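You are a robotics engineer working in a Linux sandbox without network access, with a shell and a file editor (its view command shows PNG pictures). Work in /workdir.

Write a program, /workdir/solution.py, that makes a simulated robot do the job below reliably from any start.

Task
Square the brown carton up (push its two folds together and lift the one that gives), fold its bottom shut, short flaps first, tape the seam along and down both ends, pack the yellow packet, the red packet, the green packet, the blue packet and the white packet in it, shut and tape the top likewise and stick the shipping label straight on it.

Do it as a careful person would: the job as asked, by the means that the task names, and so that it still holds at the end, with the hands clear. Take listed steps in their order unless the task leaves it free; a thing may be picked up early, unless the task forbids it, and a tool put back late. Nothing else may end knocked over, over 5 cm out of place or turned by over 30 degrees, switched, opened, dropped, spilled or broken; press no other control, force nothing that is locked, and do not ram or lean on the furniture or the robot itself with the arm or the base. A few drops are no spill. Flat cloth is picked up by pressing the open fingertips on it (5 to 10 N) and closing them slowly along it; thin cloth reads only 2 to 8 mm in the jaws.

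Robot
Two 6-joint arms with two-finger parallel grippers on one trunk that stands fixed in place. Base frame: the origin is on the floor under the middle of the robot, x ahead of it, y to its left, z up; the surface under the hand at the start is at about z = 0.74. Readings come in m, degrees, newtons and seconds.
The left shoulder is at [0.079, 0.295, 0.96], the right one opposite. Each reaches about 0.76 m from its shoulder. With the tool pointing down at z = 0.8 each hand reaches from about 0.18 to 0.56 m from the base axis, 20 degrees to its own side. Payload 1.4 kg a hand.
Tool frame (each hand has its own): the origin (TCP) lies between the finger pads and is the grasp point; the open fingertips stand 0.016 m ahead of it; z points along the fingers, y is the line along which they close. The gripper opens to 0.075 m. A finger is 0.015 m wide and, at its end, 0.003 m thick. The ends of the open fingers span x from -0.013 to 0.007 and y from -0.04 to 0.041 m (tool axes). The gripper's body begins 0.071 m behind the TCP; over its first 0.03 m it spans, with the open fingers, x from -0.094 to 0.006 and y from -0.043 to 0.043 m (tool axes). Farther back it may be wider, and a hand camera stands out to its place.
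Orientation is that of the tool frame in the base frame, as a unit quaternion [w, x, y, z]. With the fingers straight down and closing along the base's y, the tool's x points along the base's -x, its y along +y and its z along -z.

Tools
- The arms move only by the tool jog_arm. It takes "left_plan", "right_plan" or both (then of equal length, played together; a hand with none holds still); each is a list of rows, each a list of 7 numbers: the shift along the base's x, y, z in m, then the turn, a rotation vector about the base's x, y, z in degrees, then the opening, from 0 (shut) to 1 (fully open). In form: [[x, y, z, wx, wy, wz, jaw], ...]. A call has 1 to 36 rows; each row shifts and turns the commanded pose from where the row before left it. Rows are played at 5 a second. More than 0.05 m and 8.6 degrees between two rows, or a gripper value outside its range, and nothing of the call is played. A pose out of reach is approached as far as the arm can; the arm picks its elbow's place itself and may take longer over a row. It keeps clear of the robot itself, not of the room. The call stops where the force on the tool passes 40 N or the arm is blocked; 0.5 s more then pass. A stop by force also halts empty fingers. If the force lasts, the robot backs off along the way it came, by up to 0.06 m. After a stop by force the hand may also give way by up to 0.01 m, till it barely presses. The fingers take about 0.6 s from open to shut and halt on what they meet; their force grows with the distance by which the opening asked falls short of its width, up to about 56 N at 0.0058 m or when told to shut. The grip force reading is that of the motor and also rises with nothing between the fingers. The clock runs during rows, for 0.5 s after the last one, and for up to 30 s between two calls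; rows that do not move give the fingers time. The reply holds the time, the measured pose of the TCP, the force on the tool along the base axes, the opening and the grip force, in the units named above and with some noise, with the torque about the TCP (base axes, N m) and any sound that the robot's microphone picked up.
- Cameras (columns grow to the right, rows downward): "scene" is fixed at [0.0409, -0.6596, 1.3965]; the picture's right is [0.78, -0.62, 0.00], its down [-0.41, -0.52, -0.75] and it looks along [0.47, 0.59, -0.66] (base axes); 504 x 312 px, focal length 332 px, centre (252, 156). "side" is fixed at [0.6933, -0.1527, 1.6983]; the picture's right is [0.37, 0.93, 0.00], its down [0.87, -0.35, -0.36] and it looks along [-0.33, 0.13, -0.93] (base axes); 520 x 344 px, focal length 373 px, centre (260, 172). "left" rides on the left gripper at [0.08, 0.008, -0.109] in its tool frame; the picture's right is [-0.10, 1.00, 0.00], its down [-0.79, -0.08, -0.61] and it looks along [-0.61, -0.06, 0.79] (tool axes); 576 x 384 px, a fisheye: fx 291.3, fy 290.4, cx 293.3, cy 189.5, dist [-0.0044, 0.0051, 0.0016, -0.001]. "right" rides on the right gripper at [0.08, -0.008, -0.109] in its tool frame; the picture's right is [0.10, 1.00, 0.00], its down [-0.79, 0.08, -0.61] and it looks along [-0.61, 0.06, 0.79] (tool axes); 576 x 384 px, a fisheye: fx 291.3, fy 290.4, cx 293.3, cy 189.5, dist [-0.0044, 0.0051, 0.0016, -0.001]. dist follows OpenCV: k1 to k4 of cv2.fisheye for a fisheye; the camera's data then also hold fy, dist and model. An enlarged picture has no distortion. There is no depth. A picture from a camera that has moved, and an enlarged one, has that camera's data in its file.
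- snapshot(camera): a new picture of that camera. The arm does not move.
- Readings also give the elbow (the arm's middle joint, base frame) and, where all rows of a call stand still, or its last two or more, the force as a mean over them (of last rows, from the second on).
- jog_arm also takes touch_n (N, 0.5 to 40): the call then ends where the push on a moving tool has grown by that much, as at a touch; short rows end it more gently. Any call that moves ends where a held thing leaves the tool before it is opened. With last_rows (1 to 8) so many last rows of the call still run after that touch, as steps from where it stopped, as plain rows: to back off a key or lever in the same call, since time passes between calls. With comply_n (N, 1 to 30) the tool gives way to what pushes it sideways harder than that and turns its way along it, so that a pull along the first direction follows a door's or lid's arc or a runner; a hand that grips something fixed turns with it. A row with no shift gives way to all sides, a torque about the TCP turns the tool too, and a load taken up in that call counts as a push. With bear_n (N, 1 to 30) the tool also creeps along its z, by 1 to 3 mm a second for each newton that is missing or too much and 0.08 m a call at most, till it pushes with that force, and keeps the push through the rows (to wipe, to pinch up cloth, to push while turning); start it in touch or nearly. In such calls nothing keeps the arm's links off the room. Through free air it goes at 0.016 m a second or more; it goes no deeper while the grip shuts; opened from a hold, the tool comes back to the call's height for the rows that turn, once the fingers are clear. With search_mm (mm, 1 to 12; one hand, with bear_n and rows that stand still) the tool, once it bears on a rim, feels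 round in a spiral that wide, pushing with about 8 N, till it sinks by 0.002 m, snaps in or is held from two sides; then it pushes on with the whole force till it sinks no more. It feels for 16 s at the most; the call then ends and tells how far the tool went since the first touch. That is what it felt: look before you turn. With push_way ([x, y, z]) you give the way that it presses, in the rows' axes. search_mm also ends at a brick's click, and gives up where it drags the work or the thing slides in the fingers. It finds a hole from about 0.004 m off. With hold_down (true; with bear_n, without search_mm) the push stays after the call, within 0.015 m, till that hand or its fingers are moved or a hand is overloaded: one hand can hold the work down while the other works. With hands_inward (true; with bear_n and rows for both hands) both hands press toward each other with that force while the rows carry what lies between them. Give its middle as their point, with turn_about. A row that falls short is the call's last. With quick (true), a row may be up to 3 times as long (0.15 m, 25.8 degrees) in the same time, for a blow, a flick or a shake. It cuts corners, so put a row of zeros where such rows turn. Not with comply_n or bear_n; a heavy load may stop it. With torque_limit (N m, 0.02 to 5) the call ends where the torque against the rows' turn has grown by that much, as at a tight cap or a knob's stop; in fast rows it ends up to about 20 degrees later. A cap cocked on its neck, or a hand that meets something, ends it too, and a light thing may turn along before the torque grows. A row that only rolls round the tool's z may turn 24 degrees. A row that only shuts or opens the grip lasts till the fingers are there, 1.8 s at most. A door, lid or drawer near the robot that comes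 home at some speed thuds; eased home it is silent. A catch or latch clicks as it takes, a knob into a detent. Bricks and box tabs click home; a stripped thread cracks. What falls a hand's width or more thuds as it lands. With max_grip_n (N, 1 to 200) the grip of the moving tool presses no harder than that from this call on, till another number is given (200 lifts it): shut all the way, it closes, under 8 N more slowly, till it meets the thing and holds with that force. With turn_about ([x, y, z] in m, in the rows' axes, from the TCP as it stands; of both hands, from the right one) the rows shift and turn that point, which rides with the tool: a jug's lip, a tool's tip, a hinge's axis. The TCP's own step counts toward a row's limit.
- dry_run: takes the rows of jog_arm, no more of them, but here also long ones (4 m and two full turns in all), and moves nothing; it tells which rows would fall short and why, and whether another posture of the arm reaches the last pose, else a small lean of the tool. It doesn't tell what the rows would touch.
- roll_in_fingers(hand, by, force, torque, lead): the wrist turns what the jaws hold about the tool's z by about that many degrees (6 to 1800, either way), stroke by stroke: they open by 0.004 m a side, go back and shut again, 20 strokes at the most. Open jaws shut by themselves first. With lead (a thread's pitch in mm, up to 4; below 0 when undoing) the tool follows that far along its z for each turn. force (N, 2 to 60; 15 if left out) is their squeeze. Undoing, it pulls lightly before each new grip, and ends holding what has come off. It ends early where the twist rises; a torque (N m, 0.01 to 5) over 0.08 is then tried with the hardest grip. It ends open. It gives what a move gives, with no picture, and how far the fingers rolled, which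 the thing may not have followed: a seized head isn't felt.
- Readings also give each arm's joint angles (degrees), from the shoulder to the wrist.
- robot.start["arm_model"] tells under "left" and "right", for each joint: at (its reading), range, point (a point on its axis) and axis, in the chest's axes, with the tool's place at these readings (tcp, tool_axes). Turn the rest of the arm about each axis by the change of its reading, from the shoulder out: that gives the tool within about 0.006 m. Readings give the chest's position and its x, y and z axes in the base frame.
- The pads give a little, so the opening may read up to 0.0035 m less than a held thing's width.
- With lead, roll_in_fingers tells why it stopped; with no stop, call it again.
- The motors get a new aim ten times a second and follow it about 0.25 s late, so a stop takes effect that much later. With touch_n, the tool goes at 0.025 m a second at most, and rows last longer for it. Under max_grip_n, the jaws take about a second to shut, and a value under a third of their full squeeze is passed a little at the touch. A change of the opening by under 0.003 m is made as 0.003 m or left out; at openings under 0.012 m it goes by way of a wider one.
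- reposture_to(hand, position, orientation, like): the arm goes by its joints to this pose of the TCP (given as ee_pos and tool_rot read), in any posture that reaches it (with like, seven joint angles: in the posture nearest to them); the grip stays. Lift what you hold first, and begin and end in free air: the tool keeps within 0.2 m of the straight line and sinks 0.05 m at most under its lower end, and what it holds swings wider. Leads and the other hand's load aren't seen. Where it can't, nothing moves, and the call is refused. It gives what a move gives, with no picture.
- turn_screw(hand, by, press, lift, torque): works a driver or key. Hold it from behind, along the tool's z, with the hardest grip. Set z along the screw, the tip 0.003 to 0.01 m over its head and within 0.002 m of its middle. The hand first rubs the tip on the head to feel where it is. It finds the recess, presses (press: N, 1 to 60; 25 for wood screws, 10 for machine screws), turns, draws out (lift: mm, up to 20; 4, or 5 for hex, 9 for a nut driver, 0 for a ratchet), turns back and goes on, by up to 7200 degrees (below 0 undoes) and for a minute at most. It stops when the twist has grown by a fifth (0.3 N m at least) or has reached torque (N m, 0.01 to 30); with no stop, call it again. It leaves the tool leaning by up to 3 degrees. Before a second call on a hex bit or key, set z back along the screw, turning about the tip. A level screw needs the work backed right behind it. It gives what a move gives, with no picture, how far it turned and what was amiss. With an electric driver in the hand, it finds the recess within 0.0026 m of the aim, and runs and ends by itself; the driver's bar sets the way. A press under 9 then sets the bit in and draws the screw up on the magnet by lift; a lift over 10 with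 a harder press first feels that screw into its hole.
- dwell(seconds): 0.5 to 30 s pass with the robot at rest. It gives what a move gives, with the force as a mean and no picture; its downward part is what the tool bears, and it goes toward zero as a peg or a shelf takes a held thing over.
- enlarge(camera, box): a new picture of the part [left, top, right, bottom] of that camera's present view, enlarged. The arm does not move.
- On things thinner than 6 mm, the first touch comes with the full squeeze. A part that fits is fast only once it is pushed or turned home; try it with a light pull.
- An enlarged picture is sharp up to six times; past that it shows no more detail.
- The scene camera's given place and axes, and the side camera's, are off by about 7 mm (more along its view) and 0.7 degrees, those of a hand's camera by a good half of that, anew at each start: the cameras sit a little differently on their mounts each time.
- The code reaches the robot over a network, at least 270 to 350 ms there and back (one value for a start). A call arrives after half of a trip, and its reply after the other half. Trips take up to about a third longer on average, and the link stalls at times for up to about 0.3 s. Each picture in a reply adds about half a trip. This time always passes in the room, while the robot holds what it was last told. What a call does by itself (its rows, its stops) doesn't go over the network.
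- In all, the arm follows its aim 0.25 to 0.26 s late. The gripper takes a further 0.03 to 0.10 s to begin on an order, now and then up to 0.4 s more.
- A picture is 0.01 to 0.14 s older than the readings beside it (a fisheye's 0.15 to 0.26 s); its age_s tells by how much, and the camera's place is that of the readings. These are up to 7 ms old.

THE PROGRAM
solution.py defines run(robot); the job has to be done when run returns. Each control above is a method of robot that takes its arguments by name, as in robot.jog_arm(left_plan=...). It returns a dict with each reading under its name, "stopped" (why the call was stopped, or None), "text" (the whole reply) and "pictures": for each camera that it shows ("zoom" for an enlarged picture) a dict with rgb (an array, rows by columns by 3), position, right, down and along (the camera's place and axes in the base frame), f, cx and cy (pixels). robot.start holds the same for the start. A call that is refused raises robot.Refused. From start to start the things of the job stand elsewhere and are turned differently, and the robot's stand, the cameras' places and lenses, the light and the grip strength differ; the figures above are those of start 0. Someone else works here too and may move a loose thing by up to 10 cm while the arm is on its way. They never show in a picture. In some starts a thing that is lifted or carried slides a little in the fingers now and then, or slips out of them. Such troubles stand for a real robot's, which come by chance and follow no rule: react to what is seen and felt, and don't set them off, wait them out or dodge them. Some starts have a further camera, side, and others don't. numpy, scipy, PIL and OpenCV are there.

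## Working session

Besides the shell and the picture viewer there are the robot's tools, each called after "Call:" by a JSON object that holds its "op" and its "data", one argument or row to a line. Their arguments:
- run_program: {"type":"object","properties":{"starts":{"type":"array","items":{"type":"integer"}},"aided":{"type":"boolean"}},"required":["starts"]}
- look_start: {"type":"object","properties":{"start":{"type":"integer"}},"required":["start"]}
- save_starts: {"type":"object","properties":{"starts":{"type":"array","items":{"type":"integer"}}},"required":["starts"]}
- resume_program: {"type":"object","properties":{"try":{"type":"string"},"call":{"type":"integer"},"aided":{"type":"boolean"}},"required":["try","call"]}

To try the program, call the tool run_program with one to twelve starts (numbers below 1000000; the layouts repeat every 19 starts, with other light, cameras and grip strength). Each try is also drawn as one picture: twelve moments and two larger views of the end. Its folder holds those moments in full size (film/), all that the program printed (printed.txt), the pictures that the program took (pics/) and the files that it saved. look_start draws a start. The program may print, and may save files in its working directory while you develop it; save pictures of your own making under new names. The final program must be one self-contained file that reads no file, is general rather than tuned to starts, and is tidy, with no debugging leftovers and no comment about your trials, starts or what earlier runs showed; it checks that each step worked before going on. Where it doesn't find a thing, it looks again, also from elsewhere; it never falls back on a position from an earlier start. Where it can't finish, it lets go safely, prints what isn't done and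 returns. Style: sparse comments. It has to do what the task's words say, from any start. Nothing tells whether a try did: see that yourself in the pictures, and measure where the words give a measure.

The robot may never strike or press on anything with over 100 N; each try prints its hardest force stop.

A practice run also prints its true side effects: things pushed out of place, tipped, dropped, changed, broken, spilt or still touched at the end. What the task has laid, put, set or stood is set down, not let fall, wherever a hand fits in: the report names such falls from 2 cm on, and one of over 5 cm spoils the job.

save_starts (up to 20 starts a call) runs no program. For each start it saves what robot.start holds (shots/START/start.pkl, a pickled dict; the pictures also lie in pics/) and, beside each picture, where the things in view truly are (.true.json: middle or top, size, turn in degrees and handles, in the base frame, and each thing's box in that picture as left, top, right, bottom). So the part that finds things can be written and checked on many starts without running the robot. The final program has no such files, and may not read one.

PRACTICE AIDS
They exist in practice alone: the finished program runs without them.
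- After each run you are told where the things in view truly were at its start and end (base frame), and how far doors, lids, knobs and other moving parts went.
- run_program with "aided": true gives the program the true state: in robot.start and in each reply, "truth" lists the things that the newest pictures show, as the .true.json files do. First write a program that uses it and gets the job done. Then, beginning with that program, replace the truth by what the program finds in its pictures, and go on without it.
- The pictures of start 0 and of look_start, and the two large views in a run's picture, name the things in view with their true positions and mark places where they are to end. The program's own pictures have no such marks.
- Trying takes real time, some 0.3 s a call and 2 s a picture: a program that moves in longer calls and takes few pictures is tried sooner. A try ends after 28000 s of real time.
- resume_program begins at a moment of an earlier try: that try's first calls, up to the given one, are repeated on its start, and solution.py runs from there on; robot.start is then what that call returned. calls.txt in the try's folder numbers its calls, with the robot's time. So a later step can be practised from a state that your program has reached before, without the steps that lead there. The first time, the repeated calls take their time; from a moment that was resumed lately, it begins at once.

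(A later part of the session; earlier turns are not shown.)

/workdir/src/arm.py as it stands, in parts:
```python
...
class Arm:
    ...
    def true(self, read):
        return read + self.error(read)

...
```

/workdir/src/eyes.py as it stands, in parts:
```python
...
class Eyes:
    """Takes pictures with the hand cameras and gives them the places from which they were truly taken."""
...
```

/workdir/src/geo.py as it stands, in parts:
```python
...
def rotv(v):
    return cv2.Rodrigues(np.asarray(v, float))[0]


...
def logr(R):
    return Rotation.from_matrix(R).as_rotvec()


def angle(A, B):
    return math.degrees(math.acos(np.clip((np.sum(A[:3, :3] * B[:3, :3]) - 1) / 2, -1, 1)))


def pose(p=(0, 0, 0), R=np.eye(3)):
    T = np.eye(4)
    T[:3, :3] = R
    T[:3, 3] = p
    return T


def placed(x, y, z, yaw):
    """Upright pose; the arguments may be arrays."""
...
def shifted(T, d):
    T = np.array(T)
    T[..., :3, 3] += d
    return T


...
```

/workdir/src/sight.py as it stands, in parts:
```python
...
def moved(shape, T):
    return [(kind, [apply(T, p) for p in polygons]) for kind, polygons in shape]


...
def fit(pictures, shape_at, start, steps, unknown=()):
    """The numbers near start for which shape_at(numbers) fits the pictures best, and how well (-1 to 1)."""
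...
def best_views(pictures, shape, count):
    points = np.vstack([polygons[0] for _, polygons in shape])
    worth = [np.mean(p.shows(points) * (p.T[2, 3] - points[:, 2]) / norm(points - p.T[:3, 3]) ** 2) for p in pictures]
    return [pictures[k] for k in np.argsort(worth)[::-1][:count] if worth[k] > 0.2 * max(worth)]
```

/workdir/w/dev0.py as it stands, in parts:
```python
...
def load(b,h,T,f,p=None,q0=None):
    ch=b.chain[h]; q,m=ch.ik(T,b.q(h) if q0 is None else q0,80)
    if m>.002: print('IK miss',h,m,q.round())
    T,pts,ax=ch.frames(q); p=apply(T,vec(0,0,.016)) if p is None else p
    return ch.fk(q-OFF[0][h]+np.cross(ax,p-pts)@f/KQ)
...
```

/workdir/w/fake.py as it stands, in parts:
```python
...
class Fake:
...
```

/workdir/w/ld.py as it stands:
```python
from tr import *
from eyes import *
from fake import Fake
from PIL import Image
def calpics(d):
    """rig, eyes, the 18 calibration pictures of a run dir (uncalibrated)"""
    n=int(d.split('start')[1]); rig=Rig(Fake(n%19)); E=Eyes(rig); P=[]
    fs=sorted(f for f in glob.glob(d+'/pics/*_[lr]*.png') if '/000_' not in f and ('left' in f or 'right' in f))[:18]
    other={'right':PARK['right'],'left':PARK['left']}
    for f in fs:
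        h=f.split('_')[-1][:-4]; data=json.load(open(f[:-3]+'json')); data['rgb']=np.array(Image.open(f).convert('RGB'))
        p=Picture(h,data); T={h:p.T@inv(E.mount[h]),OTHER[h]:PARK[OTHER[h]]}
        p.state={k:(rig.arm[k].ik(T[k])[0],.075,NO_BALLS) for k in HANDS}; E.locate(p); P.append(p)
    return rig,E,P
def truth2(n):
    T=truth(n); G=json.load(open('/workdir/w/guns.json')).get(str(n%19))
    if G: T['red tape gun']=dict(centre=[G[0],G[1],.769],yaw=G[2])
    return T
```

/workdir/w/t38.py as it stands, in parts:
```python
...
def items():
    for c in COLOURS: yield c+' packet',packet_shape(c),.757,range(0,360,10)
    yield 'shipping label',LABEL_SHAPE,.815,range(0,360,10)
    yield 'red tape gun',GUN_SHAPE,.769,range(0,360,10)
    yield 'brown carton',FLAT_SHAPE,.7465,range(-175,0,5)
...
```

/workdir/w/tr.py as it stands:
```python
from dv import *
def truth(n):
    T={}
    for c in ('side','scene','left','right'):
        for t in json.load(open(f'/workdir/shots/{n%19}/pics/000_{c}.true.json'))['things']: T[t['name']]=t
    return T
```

```bash
cd /workdir/w; cat > t40.py <<'E'
from t38 import *
OUT=pickle.load(open('free.pkl','rb'))
for o in OUT:
    n=o['n']; rig,E,P=pickle.load(open(f'cal{n}.pkl','rb')); T=truth2(n); A=[]; B=[]
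    for p,C in zip(P,o['T']): p.colours=None; p.T=C
    for name,shape,z,yaws in items():
        t=T.get(name)
        if t is None or 'carton' in name: continue
        f=lambda x:moved(shape,placed(x[0],x[1],z,x[2])); s=vec(*t['centre'][:2],t['yaw']); V=best_views(P,f(s),6)
        x,q=fit(V,f,s,(.008,.008,4)); x,q=fit(V,f,x,(.003,.003,2))
        if q>.6: A.append(x[0]+1j*x[1]); B.append(s[0]+1j*s[1])
    A,B=np.array(A),np.array(B); a,b=A-A.mean(),B-B.mean(); k=(b@a.conj())/(a@a.conj()); r=k/abs(k)
    print(n,len(A),'scale %.4f rot %.2f'%(abs(k),np.degrees(np.angle(k))),'res',(1000*abs(a*k-b)).round(1))
    o['scale']=abs(k); S=placed(B.mean().real,B.mean().imag,.774,np.degrees(np.angle(k))); Tt=[]
    for C in o['T']:
        C=C.copy(); C[:3,3]=(C[:3,3]-vec(A.mean().real,A.mean().imag,.774))*abs(k); Tt.append(S@C)
    o['true']=np.array(Tt)
pickle.dump(OUT,open('free2.pkl','wb'))
E
python3 t40.py; cat > t41.py <<'E'
from ld import *
from scipy.optimize import least_squares
OUT=pickle.load(open('free2.pkl','rb')); rig=Rig(Fake(0)); M0=Eyes(rig).mount; arms=rig.arm
sp=np.r_[2,1,1,3,2,3,[.004]*3,[.007]*3,[.01]*3]
for base in(0,1):
  R=[]
  for o in OUT:
    for i,h in enumerate(HANDS):
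        Q=np.array(o['q'][9*i:9*i+9]); TT=o['true'][9*i:9*i+9]; arm=arms[h]
        def res(z):
            x=z*sp; C=shifted(arm.fk(arm.true(Q)+x[:6])@M0[h]@pose(x[6:9],rotv(x[9:12])),x[12:]*base)
            return np.r_[((C-TT)[:,:3,3]*1000/1.5).ravel(),np.degrees(logr(C[:,:3,:3]@TT[:,:3,:3].transpose(0,2,1))).ravel()/.25,z]
        r=least_squares(res,np.zeros(15)); x=r.x*sp; R.append(r.fun[:54])
        ref=arm.ik(pose((.33,-.2*SIDE[h],.9),DOWN))[0]; e=(arm.fk(ref+x[:6])-arm.fk(ref))[:3,3]
        print('%3d'%o['n'],h[0],x[:6].round(1),'m',(x[6:9]*1000).round(),'b',(x[12:]*1000*base).round(),'tip',(e*1000).round(),'rms %.2f %.2f'%(r.fun[:27].std()*1.5,r.fun[27:54].std()*.25))
  R=np.array(R); print(R.std())
print((R.mean(0)[:27].reshape(9,3)*1.5).round(1).T,(R.mean(0)[27:].reshape(9,3)*.25).round(2).T)
E
python3 t41.py
```

```text
107 6 scale 1.0075 rot -0.02 res [1.  1.8 1.2 1.5 1.8 3.1]
5 7 scale 0.9964 rot -0.88 res [1.3 2.5 0.2 1.3 0.9 4.5 2.3]
20 6 scale 0.9963 rot 0.98 res [0.7 1.  0.1 0.6 2.1 1.2]
22 7 scale 1.0023 rot -1.06 res [1.9 1.7 0.9 1.4 1.6 5.2 1.7]
23 7 scale 1.0037 rot -1.32 res [2.3 2.3 1.3 1.7 0.8 7.2 2.3]
26 6 scale 1.0023 rot -1.95 res [1.1 0.8 0.5 0.5 0.6 0.6]
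34 6 scale 1.0016 rot 0.71 res [0.6 0.7 0.4 1.  1.1 0.5]
37 7 scale 1.0013 rot 1.24 res [1.2 2.  0.8 1.4 0.5 5.1 1.7]
107 l [ 0.2 -0.6  1.  -3.2 -0.1  0.2] m [ 4.  4. -9.] b [0. 0. 0.] tip [ 8. -4. -2.] rms 2.78 0.20
107 r [-0.1 -0.6  1.1 -2.6 -0.5 -4.1] m [ 3.  5. -4.] b [0. 0. 0.] tip [ 5. -1. -3.] rms 2.40 0.15
  5 l [-0.1  0.3 -0.8  0.9  0.2 -1.6] m [-2. -5. -0.] b [0. 0. 0.] tip [1. 2. 2.] rms 2.57 0.20
  5 r [ 0.3 -0.3 -0.  -0.4  1.  -1.7] m [-1.  3.  4.] b [0. 0. 0.] tip [ 2. -2.  1.] rms 1.24 0.15
 20 l [-0.  -0.2  0.3 -1.  -0.  -2.3] m [ 3.  4. -8.] b [0. 0. 0.] tip [ 2.  1. -1.] rms 1.08 0.16
 20 r [-0.8  1.8 -2.7  3.6 -1.8 -5.3] m [ 6. -7. 12.] b [0. 0. 0.] tip [-2. -3.  4.] rms 3.60 0.17
 22 l [-0.1 -0.1  0.2 -1.2 -0.  -0.3] m [ 5.  2. -7.] b [0. 0. 0.] tip [ 4. -0. -1.] rms 1.68 0.26
 22 r [ 0.2 -1.1  1.3 -2.5  0.3  0.8] m [-3.  2. -2.] b [0. 0. 0.] tip [ 4.  2. -1.] rms 3.65 0.26
 23 l [-0.1  1.9 -2.9  3.8  1.1  1.3] m [-1. -5. -3.] b [0. 0. 0.] tip [-0.  3.  4.] rms 4.46 0.36
 23 r [-0.2  0.3 -1.   1.   0.1  0.2] m [ 2. -2. -2.] b [0. 0. 0.] tip [ 1. -1.  2.] rms 1.35 0.13
 26 l [-0.1  1.7 -2.7  3.7  1.4 -0.2] m [-2. -3.  2.] b [0. 0. 0.] tip [-1.  5.  4.] rms 3.51 0.25
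 26 r [-0.5 -0.9  1.4 -2.5 -1.7  0.8] m [-2.  2. -5.] b [0. 0. 0.] tip [ 3.  4. -2.] rms 2.17 0.17
 34 l [-0.7 -0.2 -0.1 -0.5 -2.1 -1.4] m [ 4. -2.  1.] b [0. 0. 0.] tip [ 2. -2.  1.] rms 1.20 0.17
 34 r [-1.5  1.  -1.   1.7 -2.3  3.3] m [ 1. -2.  3.] b [0. 0. 0.] tip [-2.  1.  1.] rms 3.28 0.26
 37 l [ 0.6 -1.3  1.7 -3.   1.2  1.7] m [ 2.  4. -2.] b [0. 0. 0.] tip [ 4. -2. -2.] rms 3.09 0.26
 37 r [-0.3  0.3 -0.6  0.7 -0.   2.7] m [-2. -2. -5.] b [0. 0. 0.] tip [1. 1. 1.] rms 0.93 0.15
1.5500626831778899
107 l [-0.1  0.4 -0.1 -3.3 -0.2 -0.1] m [ 3.  0. -5.] b [-9.  0.  5.] tip [13. -4. -4.] rms 0.93 0.15
107 r [-0.4  0.3 -0.1 -2.3 -0.6 -4.3] m [4. 2. 0.] b [-8. -1.  3.] tip [10. -0. -3.] rms 0.84 0.12
  5 l [ 0.3 -0.5  0.9  0.1  0.4 -1.3] m [-1. -2. -3.] b [8. 1. 1.] tip [-5.  2. -1.] rms 0.90 0.16
  5 r [-0.  -0.3  0.1 -0.7  0.9 -1.9] m [-0.  3.  4.] b [-1.  4.  0.] tip [ 3. -3.  0.] rms 0.47 0.11
 20 l [ 0.1 -0.1  0.8 -1.5  0.  -2.2] m [ 3.  4. -7.] b [-0.  1.  4.] tip [ 2.  1. -4.] rms 0.82 0.16
 20 r [-0.6  0.4  0.1  2.4 -1.7 -5.2] m [ 4. -3.  7.] b [12.  3.  1.] tip [-11.  -5.   0.] rms 0.91 0.11
 22 l [ 0.3  0.1 -0.1 -1.   0.1 -0. ] m [ 5.  1. -5.] b [-0.  5.  2.] tip [ 4. -2. -1.] rms 0.82 0.26
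 22 r [-0.5  0.1 -0.3 -2.3  0.   0.3] m [-1. -1.  1.] b [-11.   3.   2.] tip [11.  1. -1.] rms 0.65 0.16
 23 l [0.7 0.2 0.2 2.6 1.4 1.9] m [ 2.  1. -8.] b [16.  2.  2.] tip [-12.   3.   0.] rms 0.61 0.13
 23 r [-0.2  0.1  0.2  0.1  0.1  0.2] m [ 2. -1. -3.] b [3. 1. 3.] tip [-1. -2. -1.] rms 0.86 0.12
 26 l [ 0.5  0.4 -0.2  2.7  1.6  0.2] m [-0.  1. -1.] b [12.  1.  1.] tip [-9.  5.  1.] rms 0.69 0.14
 26 r [-0.6 -0.1  0.2 -2.2 -1.7  0.8] m [-1. -1. -2.] b [-7. -2.  2.] tip [ 7.  5. -1.] rms 0.82 0.16
 34 l [-0.9 -0.2  0.3 -0.8 -2.2 -1.5] m [ 4. -1.  1.] b [ 0. -2.  1.] tip [ 2. -1. -0.] rms 1.03 0.16
 34 r [-0.7  0.3 -0.   1.5 -2.1  3.8] m [-0. -0.  3.] b [ 7. -6.  0.] tip [-7.  4.  1.] rms 0.82 0.13
 37 l [ 0.2 -0.2 -0.2 -2.4  1.   1.5] m [-0.  0.  2.] b [-10.   1.   2.] tip [11. -3. -0.] rms 0.86 0.23
 37 r [-0.2  0.1 -0.3  0.6  0.   2.8] m [-2. -2. -5.] b [ 2. -1.  0.] tip [-1.  1.  1.] rms 0.46 0.13
0.5920253178253554
[[-0.1  0.2  0.8 -0.6 -0.4  0.4  0.1 -0.  -0.5]
 [ 0.3 -0.1  0.  -0.1 -0.1  0.1 -0.3  0.  -0.1]
 [ 0.3 -0.4  0.7 -0.5  0.5  0.4 -0.5  0.3 -0.8]] [[ 0.02  0.04 -0.02  0.03  0.02 -0.03  0.05  0.05  0.05]
 [ 0.07  0.06  0.04  0.16  0.15  0.11  0.06  0.17  0.19]
 [ 0.03  0.05  0.01  0.03 -0.03  0.   -0.   -0.01  0.03]]
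```

```bash
cd /workdir; ls; wc -l src/*.py; cat src/geo.py src/arm.py
```

```text
last
old
pics
runs
shots
solution.py
src
start0
w
  158 src/arm.py
  206 src/eyes.py
  157 src/geo.py
  226 src/rig.py
   71 src/shapes.py
  148 src/sight.py
  966 total
"""Squares up a flat carton, tapes its bottom, packs five packets, tapes its top and labels it."""
import itertools
import math
import re

import cv2
import numpy as np
from scipy.optimize import minimize
from scipy.sparse.csgraph import dijkstra
from scipy.spatial.transform import Rotation

X, Y, Z = np.eye(3)
HANDS = ('left', 'right')
SIDE = {'left': -1, 'right': 1}
OTHER = {'left': 'right', 'right': 'left'}
TABLE = 0.74


class Trouble(Exception):
    """A step did not go as it should."""


# ---------------------------------------------------------------- geometry

def vec(*a):
    return np.array(a, float)


def sin(deg):
    return math.sin(math.radians(deg))


def cos(deg):
    return math.cos(math.radians(deg))


def tan(deg):
    return math.tan(math.radians(deg))


def norm(v):
    return np.linalg.norm(v, axis=-1)


def dot(a, b):
    return np.sum(a * b, -1)


def unit(v):
    return v / (norm(v)[..., None] + 1e-12)


def rotv(v):
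    return cv2.Rodrigues(np.asarray(v, float))[0]


def rot(axis, deg):
    return rotv(unit(axis) * math.radians(deg))


def logr(R):
    return Rotation.from_matrix(R).as_rotvec()


def angle(A, B):
    return math.degrees(math.acos(np.clip((np.sum(A[:3, :3] * B[:3, :3]) - 1) / 2, -1, 1)))


def pose(p=(0, 0, 0), R=np.eye(3)):
    T = np.eye(4)
    T[:3, :3] = R
    T[:3, 3] = p
    return T


def placed(x, y, z, yaw):
    """Upright pose; the arguments may be arrays."""
    x, y, z, a = np.broadcast_arrays(x, y, z, np.radians(yaw))
    T = np.zeros(x.shape + (4, 4))
    T[..., 0, 0] = T[..., 1, 1] = np.cos(a)
    T[..., 1, 0], T[..., 0, 1] = np.sin(a), -np.sin(a)
    T[..., 2, 2] = T[..., 3, 3] = 1
    T[..., :3, 3] = np.stack([x, y, z], -1)
    return T


def inv(T):
    R = T[:3, :3].T
    return pose(-R @ T[:3, 3], R)


def apply(T, P):
    P = np.asarray(P, float)
    if P.ndim == 1:
        return T[..., :3, :3] @ P + T[..., :3, 3]
    return P @ np.swapaxes(T[..., :3, :3], -1, -2) + T[..., None, :3, 3]


def about(point, axis, deg):
    R = rot(axis, deg)
    return pose(point - R @ point, R)


def shifted(T, d):
    T = np.array(T)
    T[..., :3, 3] += d
    return T


def backed(T, d):
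    """T drawn back along its fingers."""
    return shifted(T, -d * T[..., :3, 2])


def tool(z, x):
    """Orientation with the fingers along z and the camera side as near to x as can be."""
    z = unit(z)
    x = unit(x - np.dot(x, z) * z)
    return np.column_stack([x, np.cross(z, x), z])


def tip(p, R):
    """Tool pose that has the fingers' ends at p."""
    return pose(p - R[:, 2] * 0.016, R)


def blend(A, B, s):
    w = logr(B[:3, :3] @ A[:3, :3].T)
    return pose(A[:3, 3] + s * (B[:3, 3] - A[:3, 3]), rotv(s * w) @ A[:3, :3])


def wrap(a, period=360.0):
    return (a + period / 2) % period - period / 2


def heading(v):
    return math.degrees(math.atan2(v[1], v[0]))


def level(deg):
    return vec(cos(deg), sin(deg), 0)


def grid(*axes):
    return np.stack(np.meshgrid(*axes, indexing='ij'), -1).reshape(-1, len(axes)).astype(float)


class Box:
    def __init__(self, T, size):
        self.T, self.half = T, np.asarray(size, float) / 2

    def distance(self, P):
        d = np.abs((P - self.T[:3, 3]) @ self.T[:3, :3]) - self.half
        return norm(np.maximum(d, 0)) + np.minimum(d.max(-1), 0)

    def corners(self):
        return apply(self.T, grid(*[(-h, h) for h in self.half]))
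from geo import *

# ---------------------------------------------------------------- kinematics

UPPER, FORE, RISE, WRIST = 0.264, 0.245, 0.06, 0.074
TCP_FROM_WRIST = vec(0.044, 0, 0.1664)
STIFFNESS = vec(1.8, 4, 4, 0.33, 0.19, 0.2)
SAG = vec(0, 0.9, 0, 1.8, 4, 0)
PLAY = vec(0, 0, 0, 0.18, 0, 0)
STROKE = 0.075
FINGERTIP = vec(0, 0, 0.016)
DOWN = tool(-Z, -X)

HULL_BALLS = np.array([
    [0, 0, 0.008, 0.008], [-0.008, 0, -0.01, 0.016], [-0.02, 0, -0.035, 0.03],
    [-0.02, 0.025, -0.07, 0.03], [-0.02, -0.025, -0.07, 0.03], [-0.07, 0.025, -0.07, 0.028],
    [-0.07, -0.025, -0.07, 0.028], [-0.044, 0, -0.11, 0.033], [-0.044, 0, -0.145, 0.036],
    [0.02, 0, -0.12, 0.01], [0.05, 0, -0.12, 0.01], [0.085, 0, -0.12, 0.017]])
FINGER_BALLS = np.array([[x, r, z, r] for z, r, xs in (
    (0.013, 0.0025, (0.004, -0.005)), (0.002, 0.0035, (0.003, -0.015)), (-0.011, 0.0045, (0.002, -0.012, -0.027)),
    (-0.026, 0.007, (-0.001, -0.02, -0.039)), (-0.043, 0.0095, (-0.003, -0.03, -0.057)),
    (-0.061, 0.011, (-0.005, -0.032, -0.058, -0.083))) for x in xs])
PLATE_BALLS = np.array([[x, y, -0.08, 0.012] for x in (-0.005, -0.044, -0.083) for y in (-0.032, 0, 0.032)])
LEANS = np.array([np.eye(3)] + [rot(axis, a) for a in (2, 4, 6, 9, 12, 15, 19, 24, 30, 37, 45, 55)
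                                for axis in grid(*[(-1, 0, 1)] * 3) if axis.any()])


def hand_balls(opening):
    finger = FINGER_BALLS + (0, opening / 2, 0, 0)
    return np.vstack([finger, finger * (1, -1, 1, 1), PLATE_BALLS, HULL_BALLS[7:]])


def carried(T, balls):
    p = apply(T, balls[:, :3])
    return np.concatenate([p, np.broadcast_to(balls[:, 3:], p.shape[:-1] + (1,))], -1)


def gap(A, B):
    d = norm(A[..., :, None, :3] - B[..., None, :, :3])
    return (d - A[..., :, None, 3] - B[..., None, :, 3]).min((-1, -2))


def box_gap(balls, boxes):
    out = np.ones(balls.shape[:-2])
    for box in boxes:
        out = np.minimum(out, (box.distance(balls[..., :3]) - balls[..., 3]).min(-1))
    return out


def trunk_gap(B):
    """Clearance from the room that the robot keeps free round its pole and shelf."""
    pole = np.hypot(B[..., 0], B[..., 1]) - 0.025
    dx, dz = B[..., 0] - 0.165, B[..., 2] - 0.865
    shelf = np.hypot(np.maximum(dx, 0), np.maximum(dz, 0)) + np.minimum(np.maximum(dx, dz), 0)
    return (np.minimum(pole, shelf) - B[..., 3]).min(-1)


class Arm:
    """One arm; poses and joint sets may be stacked."""
    USED = [0, 1, 3, 4, 5, 6]

    def __init__(self, side, model, chest):
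        self.s = SIDE[side]
        self.lo, self.hi = np.array(model['range'])[self.USED].T
        self.base = np.array(model['point'][0]) * (1, 1, 0) + chest
        self.offset = np.zeros(6)

    def frames(self, q):
        """Tool pose, a point on each joint and each joint's axis."""
        a = np.radians(np.asarray(q, float))[..., None]
        s, turn = self.s, self.s * a[..., 0, :]
        out, side = X * np.cos(turn) + Y * np.sin(turn), Y * np.cos(turn) - X * np.sin(turn)

        def ahead(pitch):
            return out * np.cos(pitch) - Z * np.sin(pitch)

        p1 = a[..., 1, :] - np.pi / 2
        p2 = p1 + a[..., 2, :]
        p3 = p2 + a[..., 3, :]
        shoulder = self.base + 0.02 * out
        elbow = shoulder + UPPER * ahead(p1)
        knuckle = elbow + FORE * ahead(p2) + RISE * ahead(p2 - np.pi / 2)
        wrist = knuckle + WRIST * ahead(p3)
        x0 = ahead(p3 + np.pi / 2)
        z = ahead(p3) * np.sin(a[..., 4, :]) + s * side * np.cos(a[..., 4, :])
        x = x0 * np.cos(a[..., 5, :]) + s * np.cross(z, x0) * np.sin(a[..., 5, :])
        T = np.zeros(out.shape[:-1] + (4, 4))
        T[..., :3, :3] = np.stack([x, np.cross(z, x), z], -1)
        T[..., :3, 3] = wrist + T[..., :3, :3] @ TCP_FROM_WRIST
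        T[..., 3, 3] = 1
        pts = np.stack([self.base + 0 * out, shoulder, elbow, knuckle, wrist, wrist], -2)
        return T, pts, np.stack([s * Z + 0 * out, side, side, side, s * x0, s * z], -2)

    def fk(self, q):
        return self.frames(q)[0]

    def ik(self, T):
        """Joint angles for T, and the degrees left to the nearest limit (below 0: out of reach)."""
        T = np.asarray(T)
        x, z = T[..., :3, 0], T[..., :3, 2]
        w = T[..., :3, 3] - T[..., :3, :3] @ TCP_FROM_WRIST - self.base
        turn = np.arctan2(w[..., 1], w[..., 0])
        out = X * np.cos(turn)[..., None] + Y * np.sin(turn)[..., None]
        pitch = np.arctan2(-z[..., 2], dot(z, out))
        x0 = -out * np.sin(pitch)[..., None] - Z * np.cos(pitch)[..., None]
        r = dot(w, out) - 0.02 - WRIST * np.cos(pitch)
        h = w[..., 2] + WRIST * np.sin(pitch)
        fore, kink = math.hypot(FORE, RISE), math.atan2(RISE, FORE)
        c = (r * r + h * h - UPPER ** 2 - fore ** 2) / (2 * UPPER * fore)
        bend = np.arccos(np.clip(c, -1, 1))
        j2 = np.arctan2(r, h) - np.arctan2(fore * np.sin(bend), UPPER + fore * np.cos(bend))
        j3 = bend + kink
        q = np.degrees(np.stack([
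            self.s * turn, j2, j3, wrap(pitch - j2 - j3 + np.pi / 2, 2 * np.pi),
            np.arccos(np.clip(self.s * dot(z, np.cross(Z, out)), -1, 1)),
            self.s * np.arctan2(dot(np.cross(x0, x), z), dot(x0, x))], -1))
        return q, np.minimum(self.margin(q), (0.98 - c) * 150)

    def margin(self, q):
        return np.minimum(q - self.offset - self.lo, self.hi + self.offset - q).min(-1)

    def nearest(self, T, point=FINGERTIP, keep=5):
        """T, leaned about a point of the tool as little as it takes to be in reach."""
        C = np.tile(T, (len(LEANS), 1, 1))
        C[:, :3, :3] = T[:3, :3] @ LEANS
        C[:, :3, 3] = apply(T, point) - C[:, :3, :3] @ point
        margin = self.ik(C)[1]
        first = np.argmax(margin >= min(keep, margin.max()))
        ring = slice(0, 1) if first == 0 else slice(first, first + 26 - (first - 1) % 26)
        return C[ring][margin[ring].argmax()]

    def give(self, q, point, force):
        """How far (degrees) the command has to lead q to exert this force at this point."""
        _, pts, axes = self.frames(q)
        lever = np.asarray(point)[..., None, :] - pts
        return dot(np.cross(axes, lever), np.asarray(force)[..., None, :]) / STIFFNESS

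    def error(self, q):
        """How far (degrees) the joints stand from what their motors read: zero offset, sag and play."""
        lever = self.give(q, apply(self.fk(q), vec(-0.04, 0, -0.1)), -Z) * STIFFNESS
        return self.offset + SAG * lever + PLAY * np.tanh(lever / 0.005)

    def true(self, read):
        return read + self.error(read)

    def motor(self, q, lead=0):
        return np.clip(q - self.error(q) + lead, self.lo + 0.7, self.hi - 0.7)

    def balls(self, q, hand=HULL_BALLS):
        """Spheres (x, y, z, radius) that cover the arm; the hand's come last."""
        T, p, axes = self.frames(q)
        housing = p[..., 4, :] - 0.04 * self.s * axes[..., 4, :]
        parts = []
        for a, b, radius, n in ((p[..., 1, :], p[..., 2, :], 0.042, 6), (p[..., 2, :], p[..., 3, :], 0.04, 7),
                                (housing, p[..., 4, :], 0.037, 2)):
            line = a[..., None, :] + np.linspace(0, 1, n)[:, None] * (b - a)[..., None, :]
            parts.append(np.concatenate([line, np.full(line.shape[:-1] + (1,), radius)], -1))
        return np.concatenate(parts + [carried(T, hand)], -2)
```

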